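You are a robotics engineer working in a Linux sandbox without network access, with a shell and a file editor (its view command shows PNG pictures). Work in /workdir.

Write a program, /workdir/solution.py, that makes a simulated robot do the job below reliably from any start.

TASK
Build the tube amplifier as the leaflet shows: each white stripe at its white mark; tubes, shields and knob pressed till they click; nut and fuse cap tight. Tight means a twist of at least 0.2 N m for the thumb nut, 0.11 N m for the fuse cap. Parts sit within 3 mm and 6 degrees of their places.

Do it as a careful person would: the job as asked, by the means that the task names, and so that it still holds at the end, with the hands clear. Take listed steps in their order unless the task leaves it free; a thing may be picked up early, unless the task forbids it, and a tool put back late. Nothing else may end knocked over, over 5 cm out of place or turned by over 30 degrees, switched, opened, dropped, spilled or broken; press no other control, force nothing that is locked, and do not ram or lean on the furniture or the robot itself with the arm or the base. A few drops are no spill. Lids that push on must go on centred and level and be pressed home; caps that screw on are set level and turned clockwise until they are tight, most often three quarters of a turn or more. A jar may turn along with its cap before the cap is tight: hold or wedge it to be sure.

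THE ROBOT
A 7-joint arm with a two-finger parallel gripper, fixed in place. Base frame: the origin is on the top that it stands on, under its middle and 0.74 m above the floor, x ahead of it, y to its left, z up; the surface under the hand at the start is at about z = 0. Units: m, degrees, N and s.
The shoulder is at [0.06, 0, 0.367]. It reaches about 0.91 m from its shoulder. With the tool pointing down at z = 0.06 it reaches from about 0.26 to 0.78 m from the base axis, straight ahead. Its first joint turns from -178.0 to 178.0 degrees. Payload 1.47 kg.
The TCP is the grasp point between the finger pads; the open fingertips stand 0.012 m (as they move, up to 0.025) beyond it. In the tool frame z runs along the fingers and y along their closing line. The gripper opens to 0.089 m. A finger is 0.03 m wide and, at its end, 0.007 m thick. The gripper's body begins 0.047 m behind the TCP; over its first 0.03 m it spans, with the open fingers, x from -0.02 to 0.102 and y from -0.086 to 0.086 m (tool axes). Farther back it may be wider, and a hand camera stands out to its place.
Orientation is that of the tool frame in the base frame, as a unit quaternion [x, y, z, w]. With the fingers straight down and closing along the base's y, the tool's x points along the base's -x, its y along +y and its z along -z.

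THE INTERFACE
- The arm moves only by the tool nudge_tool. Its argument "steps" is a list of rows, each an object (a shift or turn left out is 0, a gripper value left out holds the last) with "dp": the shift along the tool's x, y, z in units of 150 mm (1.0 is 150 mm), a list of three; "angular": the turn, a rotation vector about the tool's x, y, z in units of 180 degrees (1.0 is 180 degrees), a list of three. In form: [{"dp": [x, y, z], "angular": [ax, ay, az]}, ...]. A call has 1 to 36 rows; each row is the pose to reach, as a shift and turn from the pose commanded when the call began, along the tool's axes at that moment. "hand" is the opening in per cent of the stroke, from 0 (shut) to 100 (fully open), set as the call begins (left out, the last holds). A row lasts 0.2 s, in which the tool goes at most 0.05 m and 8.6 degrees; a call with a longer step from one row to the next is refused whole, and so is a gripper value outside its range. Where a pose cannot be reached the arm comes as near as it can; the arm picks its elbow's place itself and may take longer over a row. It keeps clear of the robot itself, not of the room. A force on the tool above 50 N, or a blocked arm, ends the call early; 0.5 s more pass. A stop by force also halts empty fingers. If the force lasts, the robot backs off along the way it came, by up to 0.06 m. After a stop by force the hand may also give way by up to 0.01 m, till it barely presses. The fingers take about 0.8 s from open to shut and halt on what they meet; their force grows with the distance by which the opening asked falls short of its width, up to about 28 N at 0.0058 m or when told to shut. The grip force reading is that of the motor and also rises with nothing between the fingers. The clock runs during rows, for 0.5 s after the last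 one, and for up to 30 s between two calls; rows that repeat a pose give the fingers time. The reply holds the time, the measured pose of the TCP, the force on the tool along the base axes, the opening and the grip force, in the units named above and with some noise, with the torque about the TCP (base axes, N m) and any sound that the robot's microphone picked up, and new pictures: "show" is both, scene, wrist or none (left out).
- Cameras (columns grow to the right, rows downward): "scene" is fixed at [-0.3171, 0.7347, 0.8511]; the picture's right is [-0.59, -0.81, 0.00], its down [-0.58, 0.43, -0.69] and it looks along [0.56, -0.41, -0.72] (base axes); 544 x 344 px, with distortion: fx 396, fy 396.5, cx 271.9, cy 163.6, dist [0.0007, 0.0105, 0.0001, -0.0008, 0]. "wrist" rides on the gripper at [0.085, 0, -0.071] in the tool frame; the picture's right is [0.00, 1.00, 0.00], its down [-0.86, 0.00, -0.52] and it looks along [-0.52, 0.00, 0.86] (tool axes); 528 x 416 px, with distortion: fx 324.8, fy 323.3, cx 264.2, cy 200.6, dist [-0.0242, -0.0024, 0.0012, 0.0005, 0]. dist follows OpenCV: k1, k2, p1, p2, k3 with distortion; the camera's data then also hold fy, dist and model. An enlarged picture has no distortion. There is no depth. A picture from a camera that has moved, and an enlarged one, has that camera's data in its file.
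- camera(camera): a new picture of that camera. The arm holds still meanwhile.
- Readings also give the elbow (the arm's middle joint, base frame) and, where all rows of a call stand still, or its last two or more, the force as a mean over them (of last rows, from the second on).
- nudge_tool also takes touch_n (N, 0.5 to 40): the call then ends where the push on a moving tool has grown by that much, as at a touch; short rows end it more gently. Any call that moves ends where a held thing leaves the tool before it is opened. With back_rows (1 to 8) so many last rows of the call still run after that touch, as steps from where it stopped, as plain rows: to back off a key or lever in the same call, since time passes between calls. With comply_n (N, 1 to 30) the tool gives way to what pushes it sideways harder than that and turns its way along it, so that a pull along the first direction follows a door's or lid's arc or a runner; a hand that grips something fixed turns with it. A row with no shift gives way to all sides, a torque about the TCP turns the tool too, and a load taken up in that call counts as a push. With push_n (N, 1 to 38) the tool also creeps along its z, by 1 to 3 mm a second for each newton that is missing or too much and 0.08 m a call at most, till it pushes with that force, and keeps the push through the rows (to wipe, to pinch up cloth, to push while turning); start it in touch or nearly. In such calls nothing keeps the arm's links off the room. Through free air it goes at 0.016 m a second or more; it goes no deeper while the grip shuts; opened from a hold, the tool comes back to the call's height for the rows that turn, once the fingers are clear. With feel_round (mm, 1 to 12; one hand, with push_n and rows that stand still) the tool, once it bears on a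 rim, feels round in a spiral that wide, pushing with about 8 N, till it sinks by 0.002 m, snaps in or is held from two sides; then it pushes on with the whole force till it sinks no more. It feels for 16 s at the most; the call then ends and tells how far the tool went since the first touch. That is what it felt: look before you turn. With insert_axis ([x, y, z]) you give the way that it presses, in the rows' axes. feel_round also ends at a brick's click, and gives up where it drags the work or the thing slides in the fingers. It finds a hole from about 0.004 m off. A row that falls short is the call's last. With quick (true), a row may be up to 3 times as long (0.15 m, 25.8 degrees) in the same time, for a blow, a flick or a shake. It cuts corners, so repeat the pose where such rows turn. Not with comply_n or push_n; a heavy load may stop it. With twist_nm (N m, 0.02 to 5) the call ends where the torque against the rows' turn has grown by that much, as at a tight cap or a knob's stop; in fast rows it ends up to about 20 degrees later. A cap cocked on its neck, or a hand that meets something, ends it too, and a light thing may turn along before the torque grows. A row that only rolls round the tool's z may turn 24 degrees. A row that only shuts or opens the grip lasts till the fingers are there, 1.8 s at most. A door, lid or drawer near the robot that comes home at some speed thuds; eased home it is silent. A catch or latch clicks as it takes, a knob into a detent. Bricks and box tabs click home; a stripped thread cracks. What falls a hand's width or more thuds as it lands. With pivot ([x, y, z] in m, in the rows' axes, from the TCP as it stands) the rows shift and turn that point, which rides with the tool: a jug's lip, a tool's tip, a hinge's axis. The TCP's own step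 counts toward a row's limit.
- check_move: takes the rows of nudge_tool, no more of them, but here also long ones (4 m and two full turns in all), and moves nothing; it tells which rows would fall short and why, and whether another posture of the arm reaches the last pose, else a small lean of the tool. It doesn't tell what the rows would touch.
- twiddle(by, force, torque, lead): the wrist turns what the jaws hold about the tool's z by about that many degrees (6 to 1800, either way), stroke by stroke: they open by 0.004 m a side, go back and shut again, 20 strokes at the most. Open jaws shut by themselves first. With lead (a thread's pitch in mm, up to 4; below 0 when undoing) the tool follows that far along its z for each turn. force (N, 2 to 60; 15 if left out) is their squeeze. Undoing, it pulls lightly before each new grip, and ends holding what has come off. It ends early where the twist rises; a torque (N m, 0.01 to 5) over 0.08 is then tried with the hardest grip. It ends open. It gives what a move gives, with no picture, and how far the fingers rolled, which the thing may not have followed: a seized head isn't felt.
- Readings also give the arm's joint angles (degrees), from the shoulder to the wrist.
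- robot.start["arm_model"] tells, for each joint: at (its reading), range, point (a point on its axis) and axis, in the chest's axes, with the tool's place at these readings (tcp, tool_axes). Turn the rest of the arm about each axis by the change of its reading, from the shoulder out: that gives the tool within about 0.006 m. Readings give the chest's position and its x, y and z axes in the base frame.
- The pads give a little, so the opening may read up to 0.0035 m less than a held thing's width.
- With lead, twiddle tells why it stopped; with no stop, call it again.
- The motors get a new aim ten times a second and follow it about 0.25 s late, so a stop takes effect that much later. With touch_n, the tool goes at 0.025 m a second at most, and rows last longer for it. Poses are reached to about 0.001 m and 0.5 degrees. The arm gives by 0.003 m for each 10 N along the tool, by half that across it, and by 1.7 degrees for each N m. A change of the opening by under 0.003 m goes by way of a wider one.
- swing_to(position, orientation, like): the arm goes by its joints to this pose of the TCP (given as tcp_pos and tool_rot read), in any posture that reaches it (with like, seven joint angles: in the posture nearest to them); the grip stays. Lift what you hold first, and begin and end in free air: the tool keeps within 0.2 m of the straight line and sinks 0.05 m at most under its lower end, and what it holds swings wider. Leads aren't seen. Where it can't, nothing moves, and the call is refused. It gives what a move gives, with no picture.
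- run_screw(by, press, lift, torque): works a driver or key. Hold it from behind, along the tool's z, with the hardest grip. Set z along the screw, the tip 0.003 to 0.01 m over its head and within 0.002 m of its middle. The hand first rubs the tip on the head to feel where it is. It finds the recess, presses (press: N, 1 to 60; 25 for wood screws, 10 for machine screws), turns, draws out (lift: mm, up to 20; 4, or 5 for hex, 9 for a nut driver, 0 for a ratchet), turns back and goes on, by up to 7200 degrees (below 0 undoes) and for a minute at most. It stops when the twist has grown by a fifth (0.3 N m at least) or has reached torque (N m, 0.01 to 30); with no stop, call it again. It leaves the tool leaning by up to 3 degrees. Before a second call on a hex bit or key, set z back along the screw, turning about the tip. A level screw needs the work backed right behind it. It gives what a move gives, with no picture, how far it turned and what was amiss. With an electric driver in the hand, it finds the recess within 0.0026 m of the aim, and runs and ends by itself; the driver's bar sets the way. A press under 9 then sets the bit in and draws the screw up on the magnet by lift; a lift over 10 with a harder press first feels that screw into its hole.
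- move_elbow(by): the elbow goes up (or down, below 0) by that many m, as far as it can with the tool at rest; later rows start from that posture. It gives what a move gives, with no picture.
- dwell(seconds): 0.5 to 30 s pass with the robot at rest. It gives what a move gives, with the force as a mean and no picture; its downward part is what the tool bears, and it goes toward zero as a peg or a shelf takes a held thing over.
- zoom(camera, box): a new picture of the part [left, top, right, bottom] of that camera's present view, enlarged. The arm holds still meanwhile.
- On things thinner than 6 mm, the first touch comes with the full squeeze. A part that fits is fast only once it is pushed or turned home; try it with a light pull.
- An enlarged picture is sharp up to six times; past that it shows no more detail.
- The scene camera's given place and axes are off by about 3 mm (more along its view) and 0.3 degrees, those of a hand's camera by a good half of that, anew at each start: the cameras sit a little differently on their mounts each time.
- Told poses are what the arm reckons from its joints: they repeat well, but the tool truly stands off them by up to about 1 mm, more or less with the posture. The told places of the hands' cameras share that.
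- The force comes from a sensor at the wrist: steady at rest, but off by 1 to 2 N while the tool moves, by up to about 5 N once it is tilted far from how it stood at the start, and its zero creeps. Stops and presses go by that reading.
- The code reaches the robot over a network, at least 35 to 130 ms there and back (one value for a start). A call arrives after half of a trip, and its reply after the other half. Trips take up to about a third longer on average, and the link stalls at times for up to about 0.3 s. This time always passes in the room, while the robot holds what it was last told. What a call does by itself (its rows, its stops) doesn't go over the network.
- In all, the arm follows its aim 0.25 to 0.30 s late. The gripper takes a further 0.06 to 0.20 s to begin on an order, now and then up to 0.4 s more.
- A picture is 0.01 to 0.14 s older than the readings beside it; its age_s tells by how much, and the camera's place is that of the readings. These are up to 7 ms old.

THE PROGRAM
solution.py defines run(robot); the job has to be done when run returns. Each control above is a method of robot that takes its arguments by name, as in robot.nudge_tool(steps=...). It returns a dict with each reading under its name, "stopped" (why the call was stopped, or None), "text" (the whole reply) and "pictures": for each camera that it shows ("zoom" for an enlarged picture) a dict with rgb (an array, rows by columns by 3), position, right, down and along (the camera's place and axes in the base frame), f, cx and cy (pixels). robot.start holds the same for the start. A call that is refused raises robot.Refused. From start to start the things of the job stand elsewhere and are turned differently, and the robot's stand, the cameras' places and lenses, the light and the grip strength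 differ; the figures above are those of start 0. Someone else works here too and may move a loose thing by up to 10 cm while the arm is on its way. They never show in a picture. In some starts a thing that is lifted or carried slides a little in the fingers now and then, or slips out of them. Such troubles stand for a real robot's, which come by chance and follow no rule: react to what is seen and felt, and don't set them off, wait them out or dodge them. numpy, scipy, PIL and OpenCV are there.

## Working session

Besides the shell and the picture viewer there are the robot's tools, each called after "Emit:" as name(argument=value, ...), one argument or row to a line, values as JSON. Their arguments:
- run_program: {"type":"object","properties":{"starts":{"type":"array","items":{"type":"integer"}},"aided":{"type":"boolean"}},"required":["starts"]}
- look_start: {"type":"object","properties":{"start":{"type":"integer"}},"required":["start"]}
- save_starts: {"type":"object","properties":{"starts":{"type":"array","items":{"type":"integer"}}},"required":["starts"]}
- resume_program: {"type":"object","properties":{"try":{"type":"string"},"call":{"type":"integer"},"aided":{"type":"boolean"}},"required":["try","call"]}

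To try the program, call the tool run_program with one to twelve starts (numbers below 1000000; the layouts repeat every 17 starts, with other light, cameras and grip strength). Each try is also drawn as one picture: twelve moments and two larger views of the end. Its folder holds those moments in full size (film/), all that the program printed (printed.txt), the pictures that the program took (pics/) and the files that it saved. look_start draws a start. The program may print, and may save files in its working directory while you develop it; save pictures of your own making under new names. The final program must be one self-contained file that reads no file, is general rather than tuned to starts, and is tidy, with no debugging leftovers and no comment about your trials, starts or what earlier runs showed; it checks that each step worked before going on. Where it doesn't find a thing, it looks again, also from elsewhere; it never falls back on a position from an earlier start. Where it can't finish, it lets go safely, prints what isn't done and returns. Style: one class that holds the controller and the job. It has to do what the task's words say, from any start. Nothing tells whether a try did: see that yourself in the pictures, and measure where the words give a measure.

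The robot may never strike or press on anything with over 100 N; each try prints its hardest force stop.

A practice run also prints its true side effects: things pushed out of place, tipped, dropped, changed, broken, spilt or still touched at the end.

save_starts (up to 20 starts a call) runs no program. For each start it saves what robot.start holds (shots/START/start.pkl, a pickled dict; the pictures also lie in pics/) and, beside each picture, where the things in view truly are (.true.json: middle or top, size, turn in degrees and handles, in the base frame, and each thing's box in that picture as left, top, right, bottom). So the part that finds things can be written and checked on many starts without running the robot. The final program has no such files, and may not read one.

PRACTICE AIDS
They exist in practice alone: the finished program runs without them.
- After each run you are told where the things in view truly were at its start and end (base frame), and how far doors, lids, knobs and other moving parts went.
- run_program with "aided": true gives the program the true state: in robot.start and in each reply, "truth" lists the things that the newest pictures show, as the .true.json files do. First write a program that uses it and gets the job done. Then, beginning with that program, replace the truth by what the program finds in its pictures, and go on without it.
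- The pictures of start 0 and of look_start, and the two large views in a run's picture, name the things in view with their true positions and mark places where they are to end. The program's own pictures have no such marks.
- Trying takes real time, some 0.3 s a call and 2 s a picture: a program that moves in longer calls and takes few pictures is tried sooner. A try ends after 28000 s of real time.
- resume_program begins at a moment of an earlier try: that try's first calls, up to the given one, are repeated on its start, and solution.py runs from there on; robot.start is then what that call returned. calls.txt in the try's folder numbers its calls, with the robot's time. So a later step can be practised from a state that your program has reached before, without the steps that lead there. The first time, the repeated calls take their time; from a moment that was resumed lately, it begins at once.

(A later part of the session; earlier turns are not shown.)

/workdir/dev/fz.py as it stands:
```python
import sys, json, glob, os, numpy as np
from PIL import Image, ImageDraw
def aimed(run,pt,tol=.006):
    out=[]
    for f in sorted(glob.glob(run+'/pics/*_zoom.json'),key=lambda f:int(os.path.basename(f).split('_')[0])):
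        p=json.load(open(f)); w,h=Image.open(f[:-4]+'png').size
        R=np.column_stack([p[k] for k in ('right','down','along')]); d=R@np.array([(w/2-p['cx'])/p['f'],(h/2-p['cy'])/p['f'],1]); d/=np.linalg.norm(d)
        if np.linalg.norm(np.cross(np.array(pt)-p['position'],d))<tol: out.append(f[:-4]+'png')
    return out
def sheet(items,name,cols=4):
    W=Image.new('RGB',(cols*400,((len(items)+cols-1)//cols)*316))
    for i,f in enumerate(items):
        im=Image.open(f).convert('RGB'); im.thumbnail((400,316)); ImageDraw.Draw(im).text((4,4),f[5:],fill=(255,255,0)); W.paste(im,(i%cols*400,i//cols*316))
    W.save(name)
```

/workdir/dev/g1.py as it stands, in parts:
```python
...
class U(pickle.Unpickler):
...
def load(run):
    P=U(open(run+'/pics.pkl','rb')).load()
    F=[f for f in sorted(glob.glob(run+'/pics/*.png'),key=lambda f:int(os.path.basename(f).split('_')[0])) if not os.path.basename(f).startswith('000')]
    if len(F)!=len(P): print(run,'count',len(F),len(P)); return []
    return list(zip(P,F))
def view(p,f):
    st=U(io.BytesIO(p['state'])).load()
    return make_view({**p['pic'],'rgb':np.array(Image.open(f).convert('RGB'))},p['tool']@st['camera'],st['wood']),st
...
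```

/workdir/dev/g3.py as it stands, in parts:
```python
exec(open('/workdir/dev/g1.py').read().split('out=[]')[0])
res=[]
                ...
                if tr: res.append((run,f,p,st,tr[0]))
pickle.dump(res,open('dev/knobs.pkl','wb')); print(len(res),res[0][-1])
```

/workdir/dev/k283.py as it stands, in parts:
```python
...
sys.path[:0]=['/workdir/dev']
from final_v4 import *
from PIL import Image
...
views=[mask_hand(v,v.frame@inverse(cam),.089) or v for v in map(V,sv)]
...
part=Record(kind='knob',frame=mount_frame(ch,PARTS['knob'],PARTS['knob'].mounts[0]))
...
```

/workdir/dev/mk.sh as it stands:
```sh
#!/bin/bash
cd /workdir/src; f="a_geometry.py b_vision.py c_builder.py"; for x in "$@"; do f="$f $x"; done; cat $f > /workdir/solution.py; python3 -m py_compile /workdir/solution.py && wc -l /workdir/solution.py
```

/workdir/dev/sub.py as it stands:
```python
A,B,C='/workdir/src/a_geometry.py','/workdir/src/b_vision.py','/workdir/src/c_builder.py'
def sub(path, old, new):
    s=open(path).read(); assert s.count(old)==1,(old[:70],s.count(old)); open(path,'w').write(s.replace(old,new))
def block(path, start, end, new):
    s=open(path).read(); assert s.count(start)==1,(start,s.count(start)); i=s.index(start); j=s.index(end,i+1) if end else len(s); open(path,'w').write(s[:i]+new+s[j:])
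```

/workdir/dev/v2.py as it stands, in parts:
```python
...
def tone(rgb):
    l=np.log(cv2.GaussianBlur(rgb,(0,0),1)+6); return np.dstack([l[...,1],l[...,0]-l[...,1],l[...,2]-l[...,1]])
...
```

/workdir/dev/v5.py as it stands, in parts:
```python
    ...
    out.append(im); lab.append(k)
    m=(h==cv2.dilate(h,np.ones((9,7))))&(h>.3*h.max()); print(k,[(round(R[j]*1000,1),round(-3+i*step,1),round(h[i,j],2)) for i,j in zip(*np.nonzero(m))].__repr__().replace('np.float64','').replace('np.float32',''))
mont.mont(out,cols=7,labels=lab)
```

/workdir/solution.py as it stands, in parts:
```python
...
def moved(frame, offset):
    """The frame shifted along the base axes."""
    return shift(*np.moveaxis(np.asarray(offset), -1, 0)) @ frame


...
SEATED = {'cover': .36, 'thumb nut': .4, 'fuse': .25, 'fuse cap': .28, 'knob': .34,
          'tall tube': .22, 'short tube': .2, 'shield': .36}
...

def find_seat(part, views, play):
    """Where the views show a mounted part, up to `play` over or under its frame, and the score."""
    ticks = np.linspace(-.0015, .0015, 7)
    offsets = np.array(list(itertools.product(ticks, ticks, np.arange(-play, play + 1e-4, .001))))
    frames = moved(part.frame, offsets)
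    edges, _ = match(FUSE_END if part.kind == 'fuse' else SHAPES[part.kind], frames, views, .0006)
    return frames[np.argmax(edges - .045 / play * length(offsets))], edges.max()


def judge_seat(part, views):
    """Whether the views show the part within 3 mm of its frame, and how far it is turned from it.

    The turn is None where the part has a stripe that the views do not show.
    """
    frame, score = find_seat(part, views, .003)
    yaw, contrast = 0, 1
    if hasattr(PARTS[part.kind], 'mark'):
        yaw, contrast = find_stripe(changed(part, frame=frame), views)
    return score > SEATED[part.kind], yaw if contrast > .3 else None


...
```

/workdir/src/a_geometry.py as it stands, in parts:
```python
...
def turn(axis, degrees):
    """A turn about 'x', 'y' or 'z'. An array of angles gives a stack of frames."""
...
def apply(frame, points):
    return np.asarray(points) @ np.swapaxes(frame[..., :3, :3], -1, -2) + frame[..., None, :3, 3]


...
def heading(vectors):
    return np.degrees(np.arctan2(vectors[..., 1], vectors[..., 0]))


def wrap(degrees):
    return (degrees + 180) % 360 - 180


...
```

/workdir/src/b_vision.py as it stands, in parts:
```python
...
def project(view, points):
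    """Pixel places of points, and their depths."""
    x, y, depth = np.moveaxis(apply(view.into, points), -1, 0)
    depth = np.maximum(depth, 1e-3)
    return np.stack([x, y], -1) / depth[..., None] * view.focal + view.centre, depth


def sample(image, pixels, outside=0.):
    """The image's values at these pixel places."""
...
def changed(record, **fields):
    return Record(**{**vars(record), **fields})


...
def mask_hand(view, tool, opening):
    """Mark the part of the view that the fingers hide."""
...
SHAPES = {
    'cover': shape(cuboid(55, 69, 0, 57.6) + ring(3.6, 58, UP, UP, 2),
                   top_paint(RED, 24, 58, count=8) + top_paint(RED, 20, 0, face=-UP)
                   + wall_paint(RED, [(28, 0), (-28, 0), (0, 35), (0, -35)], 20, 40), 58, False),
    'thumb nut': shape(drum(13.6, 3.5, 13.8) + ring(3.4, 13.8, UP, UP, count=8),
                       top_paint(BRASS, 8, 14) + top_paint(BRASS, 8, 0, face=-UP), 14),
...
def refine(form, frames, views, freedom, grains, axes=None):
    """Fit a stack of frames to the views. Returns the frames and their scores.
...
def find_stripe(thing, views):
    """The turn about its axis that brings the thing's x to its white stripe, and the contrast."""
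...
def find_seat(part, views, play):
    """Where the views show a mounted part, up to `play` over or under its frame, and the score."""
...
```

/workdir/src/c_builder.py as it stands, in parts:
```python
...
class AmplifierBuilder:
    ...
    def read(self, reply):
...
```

```bash
cd /workdir && cat > dev/g4.py <<'E'
exec(open('/workdir/dev/g1.py').read().split('out=[]')[0])
res=U(open('dev/knobs.pkl','rb')).load()
def slant(knob,view):
    x,y=map(np.ravel,np.meshgrid(np.linspace(.003,.0125,20),np.linspace(-.004,.004,41)))
    light=sample(view.tone[...,2],project(view,apply(knob.frame,np.c_[x,y,0*x+.018]))[0])
    w=np.maximum(light-(light.max()+np.median(light))/2,0)
    return np.degrees(np.arctan(np.polyfit(x,y,1,w=np.sqrt(w))[0]))
E=[]
for run,f,p,st,tr in res:
    v,st=view(p,f); mask_hand(v,p['tool'],p['opening']); part=st['fitted'][-1]
    true=wrap(tr['yaw']+90-heading(part.frame[:3,0]))
    fr,s=find_seat(part,[v],.003); y0,c=find_stripe(changed(part,frame=fr),[v])
    f1=refine(SHAPES['knob'],fr[None],[v],[.0004,.0004,.0004,0,0,0],(.0005,))[0][0]
    y1,_=find_stripe(changed(part,frame=f1),[v])
    y2=y0+slant(changed(part,frame=fr@turn('z',y0)),v)
    E.append([y0-true,y1-true,y2-true]); print(run[5:].replace('_start',':'),round(true,1),np.array(E[-1]),round(c,1),end=' | ')
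E=np.array(E); print(); np.set_printoptions(precision=2); print(E.mean(0),E.std(0),np.abs(E).max(0))
E
python dev/g4.py
```

```text
033:144 0.8 [ 0.4  1.  -0.4] 1.3 | 033:145 -1.5 [-0.5  0.5 -0.5] 1.1 | 033:146 -0.6 [ 0.7  0.1 -0.1] 1.2 | 033:147 5.7 [1.8 0.4 0.3] 1.4 | 033:147 -0.3 [-0.7 -0.9  0.1] 1.3 | 033:148 -6.1 [ 0.4 -0.4 -0.5] 1.1 | 033:148 -1.1 [0.6 1.  0. ] 1.1 | 033:149 0.3 [ 2.4  1.2 -0.2] 1.3 | 033:150 -6.6 [ 0.4  0.5 -0.1] 1.2 | 033:150 -0.6 [ 0.3  0.4 -0.4] 1.2 | 033:151 -6.8 [0.5 1.4 0.1] 1.5 | 033:151 0.3 [ 0.9  0.9 -0.4] 1.4 | 035:151 0.1 [1.5 0.9 0.1] 1.4 | 035:152 -0.2 [-0.4 -1.2  0.4] 1.0 | 035:160 0.0 [ 1.   1.7 -0.2] 1.3 | 035:162 0.1 [ 0.5  0.1 -0.4] 1.1 | 035:163 -2.3 [1.  0.3 0.3] 1.2 | 035:164 1.0 [-1.1 -0.7 -0.1] 1.2 | 036:165 -0.0 [0.2 0.7 0.1] 1.1 | 036:166 -5.8 [ 0.1 -0.1 -0.5] 1.3 | 036:166 -0.8 [3.6 1.7 0.4] 1.3 | 036:169 0.4 [-1.5 -2.5 -0.4] 1.1 | 036:171 0.3 [-0.8  0.1  0.2] 1.3 | 036:176 0.4 [ 1.5 -0.2  0. ] 1.3 | 037:173 -9.2 [1.4 0.  0.2] 1.3 | 037:173 -1.2 [-0.3  0.1 -0.5] 1.3 | 037:178 0.6 [0.8 1.7 0.1] 1.4 | 037:183 0.7 [ 2.8  0.9 -0.6] 1.3 | 037:184 -0.0 [ 0.5 -0.3 -0.2] 1.2 | 037:185 0.9 [ 1.4  0.8 -0.3] 1.4 | 037:201 0.4 [0.1 0.9 0.2] 1.2 | 038:175 -0.5 [0.5 0.7 0.1] 1.1 | 038:186 0.7 [-3.5 -3.3 -0.6] 1.0 | 038:188 -0.2 [-0.6  0.5  0.3] 1.3 | 038:192 -1.6 [1.1 1.2 0.6] 1.2 | 038:195 0.5 [ 0.2 -0.1 -0.5] 1.3 | 038:202 -4.3 [0.  0.9 0.1] 1.4 | 038:202 0.3 [ 0.1  0.5 -0.5] 1.4 | 038:203 0.4 [-3.3 -2.8 -0.5] 1.1 | 038:219 -1.1 [0.8 1.3 0.2] 1.5 | 039:204 0.9 [ 1.4 -1.3 -0.3] 1.3 | 039:206 -0.1 [2.1 0.8 0.4] 1.1 | 039:207 -0.5 [1.2 0.1 0.1] 1.3 | 039:208 -2.0 [ 1.2  0.7 -0.3] 1.2 | 039:210 -1.1 [-0.2  0.3  0.2] 1.1 | 039:211 -4.4 [ 1.   1.5 -0.1] 1.4 | 039:213 -0.9 [ 0.6  0.4 -0.1] 1.1 | 039:214 -0.4 [ 0.5 -0.1 -0.3] 1.2 | 
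[ 0.47  0.25 -0.09] [1.25 1.07 0.32] [3.58 3.29 0.62]
```

```bash
cd /workdir && python - <<'E'
import sys
sys.path[:0]=['/workdir/dev']
from sub import *
sub(B,'''def find_seat(part, views, play):''','''def stripe_slant(knob, view):
    """How far the stripe on a knob's top runs aslant of the x of the frame `knob`."""
    x, y = map(np.ravel, np.meshgrid(np.linspace(.003, .0125, 20), np.linspace(-.004, .004, 41)))
    light = sample(view.tone[..., 2], project(view, apply(knob, np.c_[x, y, 0 * x + .018]))[0])
    bright = np.maximum(light - (light.max() + np.median(light)) / 2, 1e-9)
    return np.degrees(np.polyfit(x, y, 1, w=np.sqrt(bright))[0]).clip(-6, 6)


def find_seat(part, views, play):''')
sub(B,'''    return score > SEATED[part.kind], yaw if contrast > .3 else None''','''    if part.kind == 'knob':
        yaw += stripe_slant(frame @ turn('z', yaw), views[-1])
    return score > SEATED[part.kind], yaw if contrast > .3 else None''')
E
dev/mk.sh && cp solution.py dev/final_v5.py && awk 'length>100' solution.py; cat > dev/g5.py <<'E'
exec(open('/workdir/dev/g1.py').read().split('out=[]')[0])
import final_v5 as N
E=[]
for run,f,p,st,tr in U(open('dev/knobs.pkl','rb')).load():
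    v,st=view(p,f); mask_hand(v,p['tool'],p['opening']); part=st['fitted'][-1]
    ok,y=N.judge_seat(part,[v]); E.append((ok,y-wrap(tr['yaw']+90-heading(part.frame[:3,0]))))
E=np.array(E); print(E[:,0].mean(),np.abs(E[:,1]).max())
v.tone[:]=3; v.maps={}; print(N.judge_seat(part,[v])); print(N.judge_seat(changed(part,frame=moved(part.frame,[.3,0,.3])),[v]))
E
python -W error dev/g5.py; sed -i 's/final_v4/final_v5/' dev/k283.py; python dev/k283.py | tail -3 | sed 's/np.float64//g;s/np.True_/T/g' | cut -c1-330; diff dev/final_v4.py solution.py
```

```text
2222 /workdir/solution.py
1.0 0.6175749469189453
(np.False_, None)
(np.False_, None)
471_zoom 0 0 (T, (0.5811240623656506)); 471_zoom 0.001 0 (T, (0.47402497082525974)); 471_zoom -0.001 0 (T, (0.5811240623656506)); 471_zoom 0 0.001 (T, (0.5811240623656506)); 471_zoom 0 -0.001 (T, (0.4572317067944387)); 471_zoom 0.002 0 (T, (0.47402497082525974)); 471_zoom -0.002 0 (T, (0.4928992615655523)); 471_zoom 0 0.002 (T, 
488_zoom 0 0 (T, (4.300934503585477)); 488_zoom 0.001 0 (T, (4.213387045983116)); 488_zoom -0.001 0 (T, (4.300934503585477)); 488_zoom 0 0.001 (T, (4.300934503585477)); 488_zoom 0 -0.001 (T, (4.239207419125465)); 488_zoom 0.002 0 (T, (4.213387045983116)); 488_zoom -0.002 0 (T, (4.266842911865291)); 488_zoom 0 0.002 (T, (4.213387
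['431_zoom', '440_zoom', '443_zoom', '448_zoom', '458_zoom', '459_wrist', '470_wrist', '471_zoom', '487_wrist', '488_zoom', '493_zoom', '496_zoom']
961a962,969
> def stripe_slant(knob, view):
>     """How far the stripe on a knob's top runs aslant of the x of the frame `knob`."""
>     x, y = map(np.ravel, np.meshgrid(np.linspace(.003, .0125, 20), np.linspace(-.004, .004, 41)))
>     light = sample(view.tone[..., 2], project(view, apply(knob, np.c_[x, y, 0 * x + .018]))[0])
>     bright = np.maximum(light - (light.max() + np.median(light)) / 2, 1e-9)
>     return np.degrees(np.polyfit(x, y, 1, w=np.sqrt(bright))[0]).clip(-6, 6)
> 
> 
979a988,989
>     if part.kind == 'knob':
>         yaw += stripe_slant(frame @ turn('z', yaw), views[-1])
Exception ignored in: <_io.FileIO name='/workdir/dev/g1.py' mode='rb' closefd=True>
Traceback (most recent call last):
  File "/workdir/dev/g5.py", line 1, in <module>
    exec(open('/workdir/dev/g1.py').read().split('out=[]')[0])
ResourceWarning: unclosed file <_io.TextIOWrapper name='/workdir/dev/g1.py' mode='r' encoding='UTF-8'>
Exception ignored in: <_io.FileIO name='dev/knobs.pkl' mode='rb' closefd=True>
Traceback (most recent call last):
  File "/workdir/dev/g5.py", line 4, in <module>
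    for run,f,p,st,tr in U(open('dev/knobs.pkl','rb')).load():
ResourceWarning: unclosed file <_io.BufferedReader name='dev/knobs.pkl'>
```

Emit:
run_program(
  starts=[284,285,287,288,289,290,291,292],
)

```text
start 284: the program ran to its end; ended at 909 s after 598 calls; force stops 0; side effects: none; picture: runs/045_start284/film.png
truly, at the start (base frame, m): amplifier chassis middle [0.344, -0.042, 0.06], turned -125.0 degrees; transformer cover middle [0.334, -0.385, 0.029], turned 40.0 degrees; tall vacuum tube middle [0.669, 0.077, 0.017], turned -44.0 degrees; tall vacuum tube middle [0.31, 0.202, 0.017], turned -2.0 degrees; short vacuum tube middle [0.511, 0.113, 0.042], turned -108.0 degrees; short vacuum tube middle [0.465, 0.277, 0.037], turned -57.0 degrees; tube shield middle [0.501, 0.332, 0.039], turned -113.0 degrees; tube shield middle [0.757, 0.123, 0.039], turned 12.0 degrees; thumb nut middle [0.176, -0.192, 0.007], turned 27.0 degrees; fuse cap middle [0.095, -0.354, 0.013], turned -90.0 degrees; amplifier knob middle [0.253, -0.237, 0.009], turned -67.0 degrees; tube holder middle [0.509, 0.163, 0.009], turned -133.0 degrees; leaflet middle [0.528, -0.186, 0.133], turned -136.0 degrees
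truly, at the end (base frame, m): amplifier chassis middle [0.342, -0.042, 0.06], turned -126.0 degrees; transformer cover middle [0.323, -0.129, 0.079], turned -126.0 degrees; tall vacuum tube middle [0.427, 0.005, 0.102], turned -125.0 degrees; tall vacuum tube middle [0.385, -0.053, 0.102], turned -124.0 degrees; short vacuum tube middle [0.322, -0.008, 0.088], turned -126.0 degrees; short vacuum tube middle [0.364, 0.051, 0.088], turned -125.0 degrees; tube shield middle [0.364, 0.051, 0.089], turned 160.0 degrees; tube shield middle [0.322, -0.008, 0.089], turned -145.0 degrees; thumb nut middle [0.323, -0.129, 0.115], turned 121.0 degrees; fuse cap middle [0.277, -0.052, 0.075], turned -62.0 degrees; amplifier knob middle [0.243, -0.099, 0.062], turned -125.0 degrees; leaflet middle [0.528, -0.186, 0.133], turned -136.0 degrees; fuse block middle [0.142, -0.273, 0.007], turned -114.0 degrees
thumb nut tightened to 0.32 N m
fuse cap tightened to 0.16 N m
All done.

start 285: the program ran to its end; ended at 1237 s after 891 calls; force stops 0; side effects: none; picture: runs/045_start285/film.png
truly, at the start (base frame, m): amplifier chassis middle [0.272, -0.058, 0.06], turned -126.0 degrees; transformer cover middle [0.15, -0.367, 0.029], turned 97.0 degrees; tall vacuum tube middle [0.616, 0.166, 0.017], turned 134.0 degrees; tall vacuum tube middle [0.524, -0.105, 0.017], turned -42.0 degrees; short vacuum tube middle [0.645, 0.093, 0.015], turned 57.0 degrees; short vacuum tube middle [0.412, 0.154, 0.037], turned 123.0 degrees; tube shield middle [0.594, 0.26, 0.039], turned -50.0 degrees; tube shield middle [0.639, -0.023, 0.039], turned 116.0 degrees; thumb nut middle [0.091, -0.447, 0.007], turned 147.0 degrees; fuse cap middle [0.328, -0.201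, 0.013], turned -104.0 degrees; amplifier knob middle [-0.016, -0.299, 0.009], turned -84.0 degrees; leaflet middle [0.522, -0.268, 0.133], turned -135.0 degrees
truly, at the end (base frame, m): amplifier chassis middle [0.288, -0.065, 0.06], turned -116.0 degrees; transformer cover middle [0.285, -0.154, 0.079], turned 64.0 degrees; tall vacuum tube middle [0.333, -0.069, 0.102], turned -117.0 degrees; tall vacuum tube middle [0.365, -0.005, 0.102], turned -116.0 degrees; short vacuum tube middle [0.295, 0.03, 0.088], turned -117.0 degrees; short vacuum tube middle [0.263, -0.035, 0.088], turned -116.0 degrees; tube shield middle [0.295, 0.03, 0.089], turned -81.0 degrees; tube shield middle [0.263, -0.035, 0.089], turned 110.0 degrees; thumb nut middle [0.285, -0.154, 0.115], turned -44.0 degrees; fuse cap middle [0.227, -0.086, 0.075], turned -178.0 degrees; amplifier knob middle [0.201, -0.138, 0.062], turned -117.0 degrees; tube holder middle [0.509, 0.092, 0.009], turned -133.0 degrees; leaflet middle [0.526, -0.272, 0.133], turned -136.0 degrees
thumb nut tightened to 0.24 N m
fuse cap tightened to 0.21 N m
tall tube: the fingers met something
tall tube: the fingers met something
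tall tube: the fingers met something
tall tube: the fingers met something
All done.

start 287: the program ran to its end; ended at 1060 s after 732 calls; force stops 0; side effects: none; picture: runs/045_start287/film.png
truly, at the start (base frame, m): amplifier chassis middle [0.292, 0.134, 0.06], turned -23.0 degrees; transformer cover middle [0.342, -0.189, 0.029], turned -23.0 degrees; fuse middle [0.482, -0.005, 0.016], turned -30.0 degrees; tall vacuum tube middle [0.105, 0.525, 0.017], turned 136.0 degrees; tall vacuum tube middle [0.092, 0.278, 0.017], turned -7.0 degrees; short vacuum tube middle [0.126, 0.374, 0.037], turned 35.0 degrees; short vacuum tube middle [0.13, 0.463, 0.037], turned 101.0 degrees; tube shield middle [-0.057, 0.411, 0.039], turned -62.0 degrees; tube shield middle [-0.006, 0.47, 0.039], turned 142.0 degrees; thumb nut middle [0.544, -0.051, 0.007], turned -43.0 degrees; fuse cap middle [0.52, 0.049, 0.013], turned 8.0 degrees; leaflet middle [0.474, 0.312, 0.133], turned -46.0 degrees; fuse block middle [0.482, -0.005, 0.007], turned -30.0 degrees
truly, at the end (base frame, m): amplifier chassis middle [0.292, 0.134, 0.06], turned -23.0 degrees; transformer cover middle [0.381, 0.134, 0.079], turned -24.0 degrees; tall vacuum tube middle [0.294, 0.178, 0.102], turned -24.0 degrees; tall vacuum tube middle [0.228, 0.207, 0.102], turned -23.0 degrees; short vacuum tube middle [0.197, 0.135, 0.088], turned -23.0 degrees; short vacuum tube middle [0.263, 0.107, 0.088], turned -24.0 degrees; tube shield middle [0.263, 0.107, 0.089], turned -49.0 degrees; tube shield middle [0.197, 0.135, 0.089], turned 159.0 degrees; thumb nut middle [0.381, 0.134, 0.115], turned 103.0 degrees; fuse cap middle [0.316, 0.073, 0.075], turned 166.0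 degrees; amplifier knob middle [0.369, 0.05, 0.062], turned -23.0 degrees; leaflet middle [0.474, 0.312, 0.133], turned -46.0 degrees; fuse block middle [0.482, -0.005, 0.007], turned -30.0 degrees
thumb nut tightened to 0.27 N m
fuse cap tightened to 0.16 N m
knob: it slipped out of the fingers
All done.

start 288: the program ran to its end; ended at 983 s after 692 calls; force stops 0; side effects: none; picture: runs/045_start288/film.png
truly, at the start (base frame, m): amplifier chassis middle [0.217, 0.295, 0.06], turned -89.0 degrees; transformer cover middle [0.299, 0.029, 0.029], turned -179.0 degrees; tall vacuum tube middle [0.329, 0.642, 0.018], turned -56.0 degrees; tall vacuum tube middle [0.122, 0.495, 0.017], turned -90.0 degrees; short vacuum tube middle [0.353, 0.533, 0.037], turned -141.0 degrees; short vacuum tube middle [0.082, 0.638, 0.037], turned -27.0 degrees; tube shield middle [0.349, 0.605, 0.039], turned 171.0 degrees; tube shield middle [0.354, 0.335, 0.039], turned 114.0 degrees; thumb nut middle [0.356, -0.063, 0.007], turned 67.0 degrees; fuse cap middle [0.326, -0.165, 0.013], turned 138.0 degrees; amplifier knob middle [0.199, -0.1, 0.009], turned 15.0 degrees; tube holder middle [0.245, 0.525, 0.009], turned -88.0 degrees; leaflet middle [0.506, 0.237, 0.133], turned -90.0 degrees
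truly, at the end (base frame, m): amplifier chassis middle [0.217, 0.295, 0.06], turned -89.0 degrees; transformer cover middle [0.254, 0.213, 0.079], turned -89.0 degrees; tall vacuum tube middle [0.258, 0.383, 0.102], turned -91.0 degrees; tall vacuum tube middle [0.259, 0.311, 0.102], turned -87.0 degrees; short vacuum tube middle [0.181, 0.31, 0.088], turned -90.0 degrees; short vacuum tube middle [0.18, 0.382, 0.088], turned -90.0 degrees; tube shield middle [0.181, 0.31, 0.089], turned 103.0 degrees; tube shield middle [0.18, 0.382, 0.089], turned -115.0 degrees; thumb nut middle [0.254, 0.213, 0.115], turned -11.0 degrees; fuse cap middle [0.171, 0.248, 0.075], turned 132.0 degrees; amplifier knob middle [0.172, 0.19, 0.062], turned -89.0 degrees; tube holder middle [0.245, 0.525, 0.009], turned -88.0 degrees
thumb nut: it does not catch the thread
thumb nut tightened to 0.30 N m
fuse cap tightened to 0.16 N m
All done.

start 289: the program ran to its end; ended at 812 s after 562 calls; force stops 0; side effects: none; picture: runs/045_start289/film.png
truly, at the start (base frame, m): amplifier chassis middle [0.233, 0.184, 0.06], turned -87.0 degrees; transformer cover middle [0.38, -0.014, 0.029], turned 85.0 degrees; tall vacuum tube middle [0.339, 0.482, 0.056], turned -97.0 degrees; tall vacuum tube middle [0.157, 0.433, 0.017], turned 83.0 degrees; short vacuum tube middle [0.312, 0.417, 0.042], turned -87.0 degrees; short vacuum tube middle [0.132, 0.564, 0.037], turned -153.0 degrees; tube shield middle [0.342, 0.583, 0.039], turned 93.0 degrees; tube shield middle [0.457, 0.631, 0.039], turned -105.0 degrees; thumb nut middle [0.28, -0.239, 0.007], turned 95.0 degrees; fuse cap middle [0.256, -0.15, 0.013], turned -167.0 degrees; leaflet middle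 [0.545, 0.209, 0.133], turned -91.0 degrees; tube holder middle [0.293, 0.463, 0.009], turned -112.0 degrees
truly, at the end (base frame, m): amplifier chassis middle [0.233, 0.184, 0.06], turned -87.0 degrees; transformer cover middle [0.274, 0.105, 0.079], turned 93.0 degrees; tall vacuum tube middle [0.274, 0.202, 0.102], turned -86.0 degrees; tall vacuum tube middle [0.27, 0.274, 0.102], turned -86.0 degrees; short vacuum tube middle [0.192, 0.27, 0.088], turned -86.0 degrees; short vacuum tube middle [0.196, 0.198, 0.088], turned -86.0 degrees; tube shield middle [0.196, 0.198, 0.089], turned -65.0 degrees; tube shield middle [0.192, 0.27, 0.089], turned 28.0 degrees; thumb nut middle [0.274, 0.104, 0.115], turned 69.0 degrees; fuse cap middle [0.19, 0.135, 0.075], turned -67.0 degrees; amplifier knob middle [0.193, 0.077, 0.062], turned -86.0 degrees; tube holder middle [0.294, 0.463, 0.009], turned -112.0 degrees; leaflet middle [0.545, 0.209, 0.133], turned -91.0 degrees
thumb nut tightened to 0.30 N m
fuse cap tightened to 0.18 N m
All done.

start 290: the program ran to its end; ended at 986 s after 669 calls; force stops 0; side effects: none; picture: runs/045_start290/film.png
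truly, at the start (base frame, m): amplifier chassis middle [0.328, -0.016, 0.06], turned -139.0 degrees; transformer cover middle [0.222, -0.297, 0.029], turned 141.0 degrees; tall vacuum tube middle [0.526, 0.283, 0.017], turned 43.0 degrees; tall vacuum tube middle [0.446, 0.224, 0.017], turned 52.0 degrees; short vacuum tube middle [0.546, 0.078, 0.042], turned -108.0 degrees; short vacuum tube middle [0.587, 0.318, 0.037], turned -155.0 degrees; tube shield middle [0.471, 0.368, 0.039], turned -60.0 degrees; tube shield middle [0.736, 0.082, 0.039], turned 108.0 degrees; fuse cap middle [0.134, -0.279, 0.013], turned 180.0 degrees; amplifier knob middle [0.193, -0.234, 0.009], turned -129.0 degrees; leaflet middle [0.565, -0.124, 0.133], turned -131.0 degrees; tube holder middle [0.544, 0.127, 0.009], turned -133.0 degrees
truly, at the end (base frame, m): amplifier chassis middle [0.328, -0.016, 0.06], turned -139.0 degrees; transformer cover middle [0.29, -0.097, 0.079], turned -139.0 degrees; tall vacuum tube middle [0.422, 0.01, 0.102], turned -140.0 degrees; tall vacuum tube middle [0.368, -0.037, 0.102], turned -140.0 degrees; short vacuum tube middle [0.317, 0.022, 0.088], turned -141.0 degrees; short vacuum tube middle [0.371, 0.069, 0.088], turned -141.0 degrees; tube shield middle [0.371, 0.069, 0.089], turned 0.0 degrees; tube shield middle [0.317, 0.022, 0.089], turned 9.0 degrees; thumb nut middle [0.29, -0.097, 0.115], turned 12.0 degrees; fuse cap middle [0.263, -0.011, 0.075], turned -78.0 degrees; amplifier knob middle [0.219, -0.049, 0.062], turned -139.0 degrees; tube holder middle [0.544, 0.127, 0.009], turned -133.0 degrees; leaflet middle [0.565, -0.124, 0.133], turned -131.0 degrees
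thumb nut: the fingers did not close on it
thumb nut tightened to 0.24 N m
fuse cap tightened to 0.22 N m
All done.

start 291: the program ran to its end; ended at 1069 s after 725 calls; force stops 0; side effects: none; picture: runs/045_start291/film.png
truly, at the start (base frame, m): amplifier chassis middle [0.231, -0.11, 0.06], turned -130.0 degrees; transformer cover middle [0.406, -0.151, 0.029], turned -50.0 degrees; tall vacuum tube middle [0.571, 0.194, 0.017], turned -95.0 degrees; tall vacuum tube middle [0.337, 0.167, 0.017], turned 57.0 degrees; short vacuum tube middle [0.473, -0.085, 0.037], turned 62.0 degrees; short vacuum tube middle [0.299, 0.123, 0.037], turned 139.0 degrees; tube shield middle [0.622, 0.057, 0.039], turned -149.0 degrees; tube shield middle [0.453, 0.205, 0.039], turned 51.0 degrees; thumb nut middle [0.104, -0.284, 0.007], turned 58.0 degrees; fuse cap middle [0.214, -0.352, 0.013], turned 50.0 degrees; amplifier knob middle [-0.022, -0.347, 0.009], turned 81.0 degrees; leaflet middle [0.504, -0.268, 0.133], turned -135.0 degrees; fuse block middle [0.107, -0.406, 0.007], turned -161.0 degrees; tube holder middle [0.474, 0.056, 0.009], turned -133.0 degrees
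truly, at the end (base frame, m): amplifier chassis middle [0.247, -0.119, 0.06], turned -121.0 degrees; transformer cover middle [0.236, -0.208, 0.079], turned -121.0 degrees; tall vacuum tube middle [0.291, -0.127, 0.102], turned -120.0 degrees; tall vacuum tube middle [0.328, -0.065, 0.102], turned -116.0 degrees; short vacuum tube middle [0.261, -0.025, 0.088], turned -121.0 degrees; short vacuum tube middle [0.224, -0.087, 0.088], turned -122.0 degrees; tube shield middle [0.224, -0.087, 0.089], turned -120.0 degrees; tube shield middle [0.261, -0.025, 0.089], turned 11.0 degrees; thumb nut middle [0.236, -0.208, 0.115], turned 70.0 degrees; fuse cap middle [0.184, -0.135, 0.075], turned 99.0 degrees; amplifier knob middle [0.154, -0.185, 0.062], turned -119.0 degrees; leaflet middle [0.504, -0.268, 0.133], turned -135.0 degrees; tube holder middle [0.474, 0.056, 0.009], turned -133.0 degrees
thumb nut tightened to 0.29 N m
fuse cap: it does not catch the thread
fuse cap: it does not catch the thread
fuse cap tightened to 0.15 N m
All done.

start 292: the program ran to its end; ended at 918 s after 629 calls; force stops 0; side effects: none; picture: runs/045_start292/film.png
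truly, at the start (base frame, m): amplifier chassis middle [0.259, -0.105, 0.06], turned -142.0 degrees; transformer cover middle [0.13, -0.333, 0.029], turned -139.0 degrees; tall vacuum tube middle [0.64, -0.049, 0.017], turned -151.0 degrees; tall vacuum tube middle [0.409, 0.087, 0.056], turned -177.0 degrees; short vacuum tube middle [0.516, -0.038, 0.037], turned 109.0 degrees; short vacuum tube middle [0.558, 0.217, 0.037], turned 7.0 degrees; tube shield middle [0.296, 0.184, 0.039], turned 37.0 degrees; tube shield middle [0.465, 0.253, 0.039], turned -88.0 degrees; thumb nut middle [0.406, -0.16, 0.007], turned -6.0 degrees; fuse cap middle [0.227, -0.398, 0.013], turned 28.0 degrees; tube holder middle [0.455, 0.068, 0.009], turned -157.0 degrees
truly, at the end (base frame, m): amplifier chassis middle [0.266, -0.112, 0.06], turned -136.0 degrees; transformer cover middle [0.232, -0.195, 0.079], turned -136.0 degrees; tall vacuum tube middle [0.358, -0.081, 0.102], turned -134.0 degrees; tall vacuum tube middle [0.306, -0.131, 0.102], turned -136.0 degrees; short vacuum tube middle [0.252, -0.075, 0.088], turned -136.0 degrees; short vacuum tube middle [0.304, -0.025, 0.088], turned -136.0 degrees; tube shield middle [0.252, -0.075, 0.089], turned 31.0 degrees; tube shield middle [0.304, -0.025, 0.089], turned -125.0 degrees; thumb nut middle [0.232, -0.195, 0.115], turned -66.0 degrees; fuse cap middle [0.201, -0.111, 0.075], turned 88.0 degrees; amplifier knob middle [0.159, -0.151, 0.062], turned -136.0 degrees; leaflet middle [0.485, -0.303, 0.133], turned -136.0 degrees; tube holder middle [0.455, 0.068, 0.009], turned -157.0 degrees
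thumb nut tightened to 0.28 N m
fuse cap: the fingers met something
fuse cap tightened to 0.15 N m
All done.
```

Emit:
run_program(
  starts=[293,295,299,300,303,311],
)

```text
start 293: the program ran to its end; ended at 794 s after 558 calls; force stops 0; side effects: none; picture: runs/046_start293/film.png
truly, at the start (base frame, m): amplifier chassis middle [0.255, 0.085, 0.06], turned -97.0 degrees; transformer cover middle [0.249, -0.284, 0.029], turned 113.0 degrees; tall vacuum tube middle [0.34, 0.37, 0.056], turned -74.0 degrees; tall vacuum tube middle [0.271, 0.299, 0.056], turned -109.0 degrees; short vacuum tube middle [0.341, 0.3, 0.042], turned -64.0 degrees; short vacuum tube middle [0.212, 0.524, 0.037], turned -96.0 degrees; tube shield middle [0.169, 0.334, 0.039], turned 80.0 degrees; tube shield middle [0.245, 0.457, 0.039], turned -4.0 degrees; thumb nut middle [0.258, -0.109, 0.007], turned -155.0 degrees; fuse cap middle [0.313, -0.107, 0.013], turned 124.0 degrees; amplifier knob middle [0.447, -0.181, 0.009], turned 53.0 degrees; leaflet middle [0.516, 0.184, 0.133], turned -92.0 degrees; tube holder middle [0.306, 0.335, 0.009], turned -89.0 degrees
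truly, at the end (base frame, m): amplifier chassis middle [0.273, 0.085, 0.06], turned -88.0 degrees; transformer cover middle [0.313, 0.005, 0.079], turned 92.0 degrees; tall vacuum tube middle [0.314, 0.102, 0.102], turned -86.0 degrees; tall vacuum tube middle [0.311, 0.174, 0.102], turned -87.0 degrees; short vacuum tube middle [0.233, 0.171, 0.088], turned -91.0 degrees; short vacuum tube middle [0.236, 0.099, 0.088], turned -85.0 degrees; tube shield middle [0.236, 0.099, 0.089], turned 32.0 degrees; tube shield middle [0.233, 0.171, 0.089], turned -31.0 degrees; thumb nut middle [0.312, 0.004, 0.115], turned -130.0 degrees; fuse cap middle [0.229, 0.037, 0.075], turned 168.0 degrees; amplifier knob middle [0.231, -0.021, 0.062], turned -89.0 degrees; leaflet middle [0.516, 0.184, 0.133], turned -92.0 degrees; tube holder middle [0.306, 0.335, 0.009], turned -89.0 degrees
thumb nut tightened to 0.30 N m
fuse cap tightened to 0.33 N m
All done.

start 295: the program ran to its end; ended at 850 s after 562 calls; force stops 0; side effects: none; picture: runs/046_start295/film.png
truly, at the start (base frame, m): amplifier chassis middle [0.295, -0.067, 0.06], turned -144.0 degrees; transformer cover middle [0.169, -0.446, 0.029], turned -36.0 degrees; tall vacuum tube middle [0.574, 0.093, 0.017], turned 137.0 degrees; tall vacuum tube middle [0.431, 0.189, 0.056], turned -146.0 degrees; short vacuum tube middle [0.598, 0.029, 0.037], turned 80.0 degrees; short vacuum tube middle [0.472, 0.246, 0.042], turned -136.0 degrees; tube shield middle [0.703, 0.053, 0.039], turned -45.0 degrees; tube shield middle [0.643, 0.172, 0.039], turned -42.0 degrees; thumb nut middle [0.007, -0.267, 0.007], turned 120.0 degrees; fuse cap middle [0.135, -0.321, 0.013], turned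 5.0 degrees; amplifier knob middle [0.15, -0.262, 0.009], turned 125.0 degrees; tube holder middle [0.48, 0.197, 0.009], turned -126.0 degrees; leaflet middle [0.477, -0.216, 0.133], turned -133.0 degrees
truly, at the end (base frame, m): amplifier chassis middle [0.307, -0.081, 0.06], turned -134.0 degrees; transformer cover middle [0.275, -0.165, 0.079], turned -134.0 degrees; tall vacuum tube middle [0.398, -0.047, 0.102], turned -133.0 degrees; tall vacuum tube middle [0.348, -0.098, 0.102], turned -134.0 degrees; short vacuum tube middle [0.342, 0.008, 0.088], turned -135.0 degrees; short vacuum tube middle [0.292, -0.044, 0.088], turned -133.0 degrees; tube shield middle [0.342, 0.008, 0.089], turned 91.0 degrees; tube shield middle [0.292, -0.044, 0.089], turned -77.0 degrees; thumb nut middle [0.275, -0.165, 0.115], turned 161.0 degrees; fuse cap middle [0.242, -0.082, 0.075], turned 64.0 degrees; amplifier knob middle [0.201, -0.123, 0.062], turned -134.0 degrees; leaflet middle [0.477, -0.216, 0.133], turned -133.0 degrees; tube holder middle [0.48, 0.197, 0.009], turned -126.0 degrees
thumb nut tightened to 0.27 N m
fuse cap tightened to 0.18 N m
All done.

start 299: the program ran to its end; ended at 913 s after 604 calls; force stops 0; side effects: none; picture: runs/046_start299/film.png
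truly, at the start (base frame, m): amplifier chassis middle [0.027, -0.238, 0.06], turned 172.0 degrees; transformer cover middle [-0.237, -0.376, 0.029], turned 7.0 degrees; tall vacuum tube middle [0.345, -0.364, 0.056], turned -164.0 degrees; tall vacuum tube middle [0.31, -0.119, 0.017], turned -101.0 degrees; short vacuum tube middle [0.21, -0.328, 0.015], turned 146.0 degrees; short vacuum tube middle [0.459, -0.114, 0.037], turned -85.0 degrees; tube shield middle [0.465, -0.291, 0.039], turned 49.0 degrees; tube shield middle [0.392, -0.485, 0.039], turned -83.0 degrees; thumb nut middle [0.004, -0.407, 0.007], turned 76.0 degrees; fuse cap middle [-0.277, -0.246, 0.013], turned 90.0 degrees; amplifier knob middle [-0.083, -0.407, 0.009], turned -120.0 degrees; leaflet middle [0.113, -0.557, 0.133], turned -179.0 degrees
truly, at the end (base frame, m): amplifier chassis middle [0.027, -0.237, 0.06], turned 172.0 degrees; transformer cover middle [-0.06, -0.262, 0.079], turned 172.0 degrees; tall vacuum tube middle [0.037, -0.281, 0.102], turned 172.0 degrees; tall vacuum tube middle [0.109, -0.29, 0.102], turned 173.0 degrees; short vacuum tube middle [0.119, -0.213, 0.088], turned 175.0 degrees; short vacuum tube middle [0.048, -0.204, 0.088], turned 172.0 degrees; tube shield middle [0.048, -0.204, 0.089], turned -38.0 degrees; tube shield middle [0.119, -0.213, 0.089], turned -170.0 degrees; thumb nut middle [-0.059, -0.262, 0.115], turned -129.0 degrees; fuse cap middle [-0.012, -0.185, 0.075], turned 128.0 degrees; amplifier knob middle [-0.07, -0.178, 0.062], turned 172.0 degrees; leaflet middle [0.113, -0.557, 0.133], turned -179.0 degrees; fuse block middle [-0.242, -0.183, 0.007], turned -151.0 degrees
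thumb nut tightened to 0.24 N m
fuse cap tightened to 0.19 N m
All done.

start 300: the program ran to its end; ended at 818 s after 538 calls; force stops 0; side effects: none; picture: runs/046_start300/film.png
truly, at the start (base frame, m): amplifier chassis middle [0.239, 0.187, 0.06], turned -94.0 degrees; transformer cover middle [0.392, 0.024, 0.029], turned 58.0 degrees; tall vacuum tube middle [0.34, 0.551, 0.056], turned -60.0 degrees; tall vacuum tube middle [0.155, 0.485, 0.017], turned -60.0 degrees; short vacuum tube middle [0.336, 0.379, 0.037], turned -153.0 degrees; short vacuum tube middle [0.183, 0.59, 0.037], turned 78.0 degrees; tube shield middle [0.456, 0.483, 0.039], turned -134.0 degrees; tube shield middle [0.091, 0.662, 0.039], turned -43.0 degrees; thumb nut middle [0.382, -0.07, 0.007], turned -158.0 degrees; fuse cap middle [0.463, -0.09, 0.013], turned 11.0 degrees; amplifier knob middle [0.261, -0.174, 0.009], turned 134.0 degrees; leaflet middle [0.556, 0.2, 0.133], turned -90.0 degrees; fuse block middle [0.29, -0.04, 0.007], turned -111.0 degrees
truly, at the end (base frame, m): amplifier chassis middle [0.239, 0.187, 0.06], turned -94.0 degrees; transformer cover middle [0.27, 0.102, 0.079], turned 87.0 degrees; tall vacuum tube middle [0.34, 0.551, 0.056], turned -60.0 degrees; tall vacuum tube middle [0.155, 0.485, 0.017], turned -60.0 degrees; short vacuum tube middle [0.336, 0.379, 0.037], turned -153.0 degrees; short vacuum tube middle [0.183, 0.59, 0.037], turned 78.0 degrees; tube shield middle [0.456, 0.483, 0.039], turned -134.0 degrees; tube shield middle [0.091, 0.662, 0.039], turned -43.0 degrees; thumb nut middle [0.27, 0.102, 0.115], turned -134.0 degrees; fuse cap middle [0.19, 0.144, 0.075], turned 95.0 degrees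; amplifier knob middle [0.186, 0.086, 0.062], turned -85.0 degrees; leaflet middle [0.556, 0.2, 0.133], turned -90.0 degrees; tube holder middle [0.315, 0.508, 0.009], turned -75.0 degrees
thumb nut tightened to 0.28 N m
fuse cap tightened to 0.17 N m
knob: it slipped out of the fingers
knob: its stripe is off the mark
knob: it does not go in
knob: its stripe is off the mark
knob: it does not go in
knob: its stripe is off the mark
knob: it does not go in
knob: its stripe is off the mark
Not done: knob, tall tube, tall tube, short tube, short tube, shield, shield

start 303: the program ran to its end; ended at 837 s after 570 calls; force stops 0; side effects: none; picture: runs/046_start303/film.png
truly, at the start (base frame, m): amplifier chassis middle [0.324, -0.105, 0.06], turned -135.0 degrees; transformer cover middle [0.185, -0.47, 0.029], turned -36.0 degrees; tall vacuum tube middle [0.616, 0.103, 0.056], turned -94.0 degrees; tall vacuum tube middle [0.225, 0.139, 0.017], turned 46.0 degrees; short vacuum tube middle [0.593, 0.037, 0.042], turned -84.0 degrees; short vacuum tube middle [0.323, 0.157, 0.037], turned 0.0 degrees; tube shield middle [0.611, 0.239, 0.039], turned 27.0 degrees; tube shield middle [0.445, 0.257, 0.039], turned -175.0 degrees; thumb nut middle [0.133, -0.201, 0.007], turned -63.0 degrees; fuse cap middle [0.249, -0.361, 0.013], turned -90.0 degrees; amplifier knob middle [0.064, -0.41, 0.009], turned -87.0 degrees; leaflet middle [0.52, -0.261, 0.133], turned -136.0 degrees; tube holder middle [0.571, 0.081, 0.009], turned -109.0 degrees
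truly, at the end (base frame, m): amplifier chassis middle [0.323, -0.105, 0.06], turned -135.0 degrees; transformer cover middle [0.292, -0.189, 0.079], turned 45.0 degrees; tall vacuum tube middle [0.365, -0.123, 0.102], turned -134.0 degrees; tall vacuum tube middle [0.415, -0.072, 0.102], turned -136.0 degrees; short vacuum tube middle [0.36, -0.017, 0.088], turned -135.0 degrees; short vacuum tube middle [0.309, -0.068, 0.088], turned -134.0 degrees; tube shield middle [0.36, -0.017, 0.089], turned 142.0 degrees; tube shield middle [0.309, -0.068, 0.089], turned 140.0 degrees; thumb nut middle [0.292, -0.189, 0.115], turned 35.0 degrees; fuse cap middle [0.258, -0.105, 0.075], turned -50.0 degrees; amplifier knob middle [0.218, -0.147, 0.062], turned -135.0 degrees; leaflet middle [0.52, -0.261, 0.133], turned -136.0 degrees; tube holder middle [0.571, 0.081, 0.009], turned -108.0 degrees
thumb nut tightened to 0.30 N m
fuse cap tightened to 0.23 N m
All done.

start 311: the program ran to its end; ended at 883 s after 575 calls; force stops 0; side effects: none; picture: runs/046_start311/film.png
truly, at the start (base frame, m): amplifier chassis middle [0.325, -0.098, 0.06], turned -126.0 degrees; transformer cover middle [0.142, -0.408, 0.029], turned -19.0 degrees; tall vacuum tube middle [0.74, 0.167, 0.017], turned 111.0 degrees; tall vacuum tube middle [0.332, 0.144, 0.017], turned -38.0 degrees; short vacuum tube middle [0.592, 0.077, 0.042], turned -127.0 degrees; short vacuum tube middle [0.403, 0.285, 0.037], turned -19.0 degrees; tube shield middle [0.719, 0.204, 0.039], turned -2.0 degrees; tube shield middle [0.641, 0.263, 0.039], turned 148.0 degrees; thumb nut middle [0.219, 0.007, 0.007], turned 134.0 degrees; fuse cap middle [0.159, -0.246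, 0.013], turned -90.0 degrees; amplifier knob middle [0.263, -0.343, 0.009], turned 68.0 degrees; leaflet middle [0.554, -0.216, 0.133], turned -133.0 degrees
truly, at the end (base frame, m): amplifier chassis middle [0.325, -0.098, 0.06], turned -126.0 degrees; transformer cover middle [0.306, -0.185, 0.079], turned -127.0 degrees; tall vacuum tube middle [0.41, -0.051, 0.102], turned -128.0 degrees; tall vacuum tube middle [0.368, -0.109, 0.102], turned -126.0 degrees; short vacuum tube middle [0.347, -0.005, 0.088], turned -126.0 degrees; short vacuum tube middle [0.305, -0.063, 0.088], turned -126.0 degrees; tube shield middle [0.347, -0.005, 0.089], turned 123.0 degrees; tube shield middle [0.305, -0.063, 0.089], turned 142.0 degrees; thumb nut middle [0.306, -0.185, 0.115], turned 96.0 degrees; fuse cap middle [0.261, -0.108, 0.075], turned -31.0 degrees; amplifier knob middle [0.227, -0.155, 0.062], turned -126.0 degrees; leaflet middle [0.554, -0.216, 0.133], turned -133.0 degrees; tube holder middle [0.607, 0.124, 0.009], turned -152.0 degrees
thumb nut tightened to 0.30 N m
fuse cap tightened to 0.22 N m
All done.
```

```bash
cd /workdir && python - <<'E'
import sys; sys.path[:0]=['dev']
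from fz import *
caps={'045_start284':(.277,-.052),'045_start285':(.227,-.086),'045_start287':(.316,.073),'045_start288':(.171,.248),'045_start289':(.19,.135),'045_start290':(.263,-.011),'045_start291':(.184,-.135),'045_start292':(.201,-.111),'046_start293':(.229,.037),'046_start295':(.242,-.082),'046_start299':(-.012,-.185),'046_start300':(.19,.144),'046_start303':(.258,-.105),'046_start311':(.261,-.108)}
it=[]
for s,c in caps.items():
    a=aimed(f'runs/{s}',(*c,.068),.008); it.append(a[0])
sheet(it,'dev/fuses.png',5)
fs=sorted(glob.glob('runs/046_start300/pics/*_zoom.png'),key=lambda f:int(os.path.basename(f).split('_')[0]))
last=aimed('runs/046_start300',(.19,.144,.075),.008)[1]
k=fs[fs.index(last)+1:]; print(len(k),[x[-12:-9] for x in k]); sheet(k[:20],'dev/k300.png',5)
E
awk '$1>=335 {printf "%s:%s:%s ",$1,$2,substr($4,1,2)}' runs/046_start300/calls.txt
```

```text
33 ['332', '336', '343', '351', '359', '362', '368', '379', '383', '387', '406', '410', '415', '420', '428', '436', '439', '443', '449', '459', '469', '476', '481', '495', '507', '513', '518', '533', '544', '550', '555', '570', '581']
335:547.6:nu 336:549.9:sw 337:550.6:nu 338:551.8:nu 339:555.3:sw 340:555.3:zo 341:555.4:ca 342:556.3:nu 343:559.1:sw 344:559.2:zo 345:559.2:ca 346:560.2:nu 347:563.3:sw 348:563.3:zo 349:563.4:ca 350:564.6:nu 351:570.5:sw 352:571.3:nu 353:571.4:ca 354:573.1:nu 355:576.1:sw 356:576.9:nu 357:576.9:ca 358:578.0:nu 359:581.2:sw 360:582.2:nu 361:582.2:ca 362:583.2:nu 363:585.1:sw 364:585.2:ca 365:589.6:nu 366:589.7:zo 367:590.9:nu 368:596.4:sw 369:597.2:nu 370:597.3:zo 371:599.1:nu 372:602.3:sw 373:603.5:nu 374:603.5:zo 375:605.9:ch 376:606.0:ch 377:607.4:nu 378:609.1:sw 379:609.1:zo 380:609.3:ch 381:610.5:nu 382:612.3:nu 383:613.5:nu 384:615.2:nu 385:616.2:nu 386:618.0:sw 387:618.0:zo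 388:618.1:ch 389:619.4:nu 390:620.1:nu 391:621.9:nu 392:622.9:nu 393:624.4:nu 394:625.8:nu 395:625.8:zo 396:626.8:nu 397:629.9:sw 398:630.0:zo 399:631.4:nu 400:636.7:sw 401:636.8:zo 402:638.6:ch 403:638.6:ch 404:640.5:nu 405:643.5:sw 406:644.9:nu 407:644.9:zo 408:645.1:ch 409:646.3:nu 410:648.1:nu 411:649.3:nu 412:651.0:nu 413:652.0:nu 414:653.4:nu 415:655.1:sw 416:656.3:nu 417:656.4:zo 418:656.5:ca 419:656.8:ch 420:657.8:nu 421:658.7:nu 422:661.7:nu 423:662.9:nu 424:664.2:nu 425:665.3:nu 426:665.4:ca 427:665.7:zo 428:667.0:nu 429:667.9:nu 430:669.6:sw 431:670.8:nu 432:670.8:ca 433:671.2:zo 434:672.7:nu 435:675.2:sw 436:676.4:nu 437:676.5:ca 438:677.0:zo 439:678.5:nu 440:680.1:sw 441:681.3:nu 442:681.4:ch 443:682.4:nu 444:684.2:nu 445:685.8:nu 446:686.9:nu 447:692.1:nu 448:696.4:nu 449:701.0:nu 450:703.1:nu 451:704.2:nu 452:704.2:zo 453:704.4:ca 454:704.8:ch 455:705.8:nu 456:706.8:nu 457:708.6:nu 458:712.1:nu 459:713.3:nu 460:714.7:nu 461:715.8:nu 462:715.9:ca 463:716.3:zo 464:717.7:nu 465:718.5:nu 466:720.3:sw 467:721.3:nu 468:721.4:ca 469:721.8:zo 470:723.3:nu 471:725.8:sw 472:726.8:nu 473:726.9:ca 474:727.4:zo 475:728.8:nu 476:730.5:sw 477:731.7:nu 478:731.8:ch 479:732.8:nu 480:734.6:nu 481:736.3:nu 482:737.4:nu 483:741.9:nu 484:745.9:nu 485:750.0:nu 486:752.0:nu 487:753.0:nu 488:753.0:zo 489:753.2:ca 490:753.6:ch 491:754.6:nu 492:755.5:nu 493:757.6:nu 494:760.4:nu 495:761.4:nu 496:762.8:nu 497:763.9:nu 498:764.0:ca 499:764.4:zo 500:765.8:nu 501:766.9:nu 502:768.7:sw 503:769.9:nu 504:769.9:ca 505:770.4:zo 506:771.8:nu 507:774.4:sw 508:775.4:nu 509:775.4:ca 510:775.9:zo 511:777.4:nu 512:779.0:sw 513:780.2:nu 514:780.3:ch 515:781.3:nu 516:783.1:nu 517:784.5:nu 518:785.9:nu 519:790.0:nu 520:793.7:nu 521:797.9:nu 522:799.9:nu 523:800.9:nu 524:801.0:zo 525:801.1:ca 526:801.5:ch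 527:802.5:nu 528:803.6:nu 529:805.5:nu 530:809.2:nu 531:810.2:nu 532:811.6:nu 533:812.8:nu 534:812.9:ca 535:813.4:zo 536:815.5:nu 537:816.6:nu 538:818.0:sw 
```

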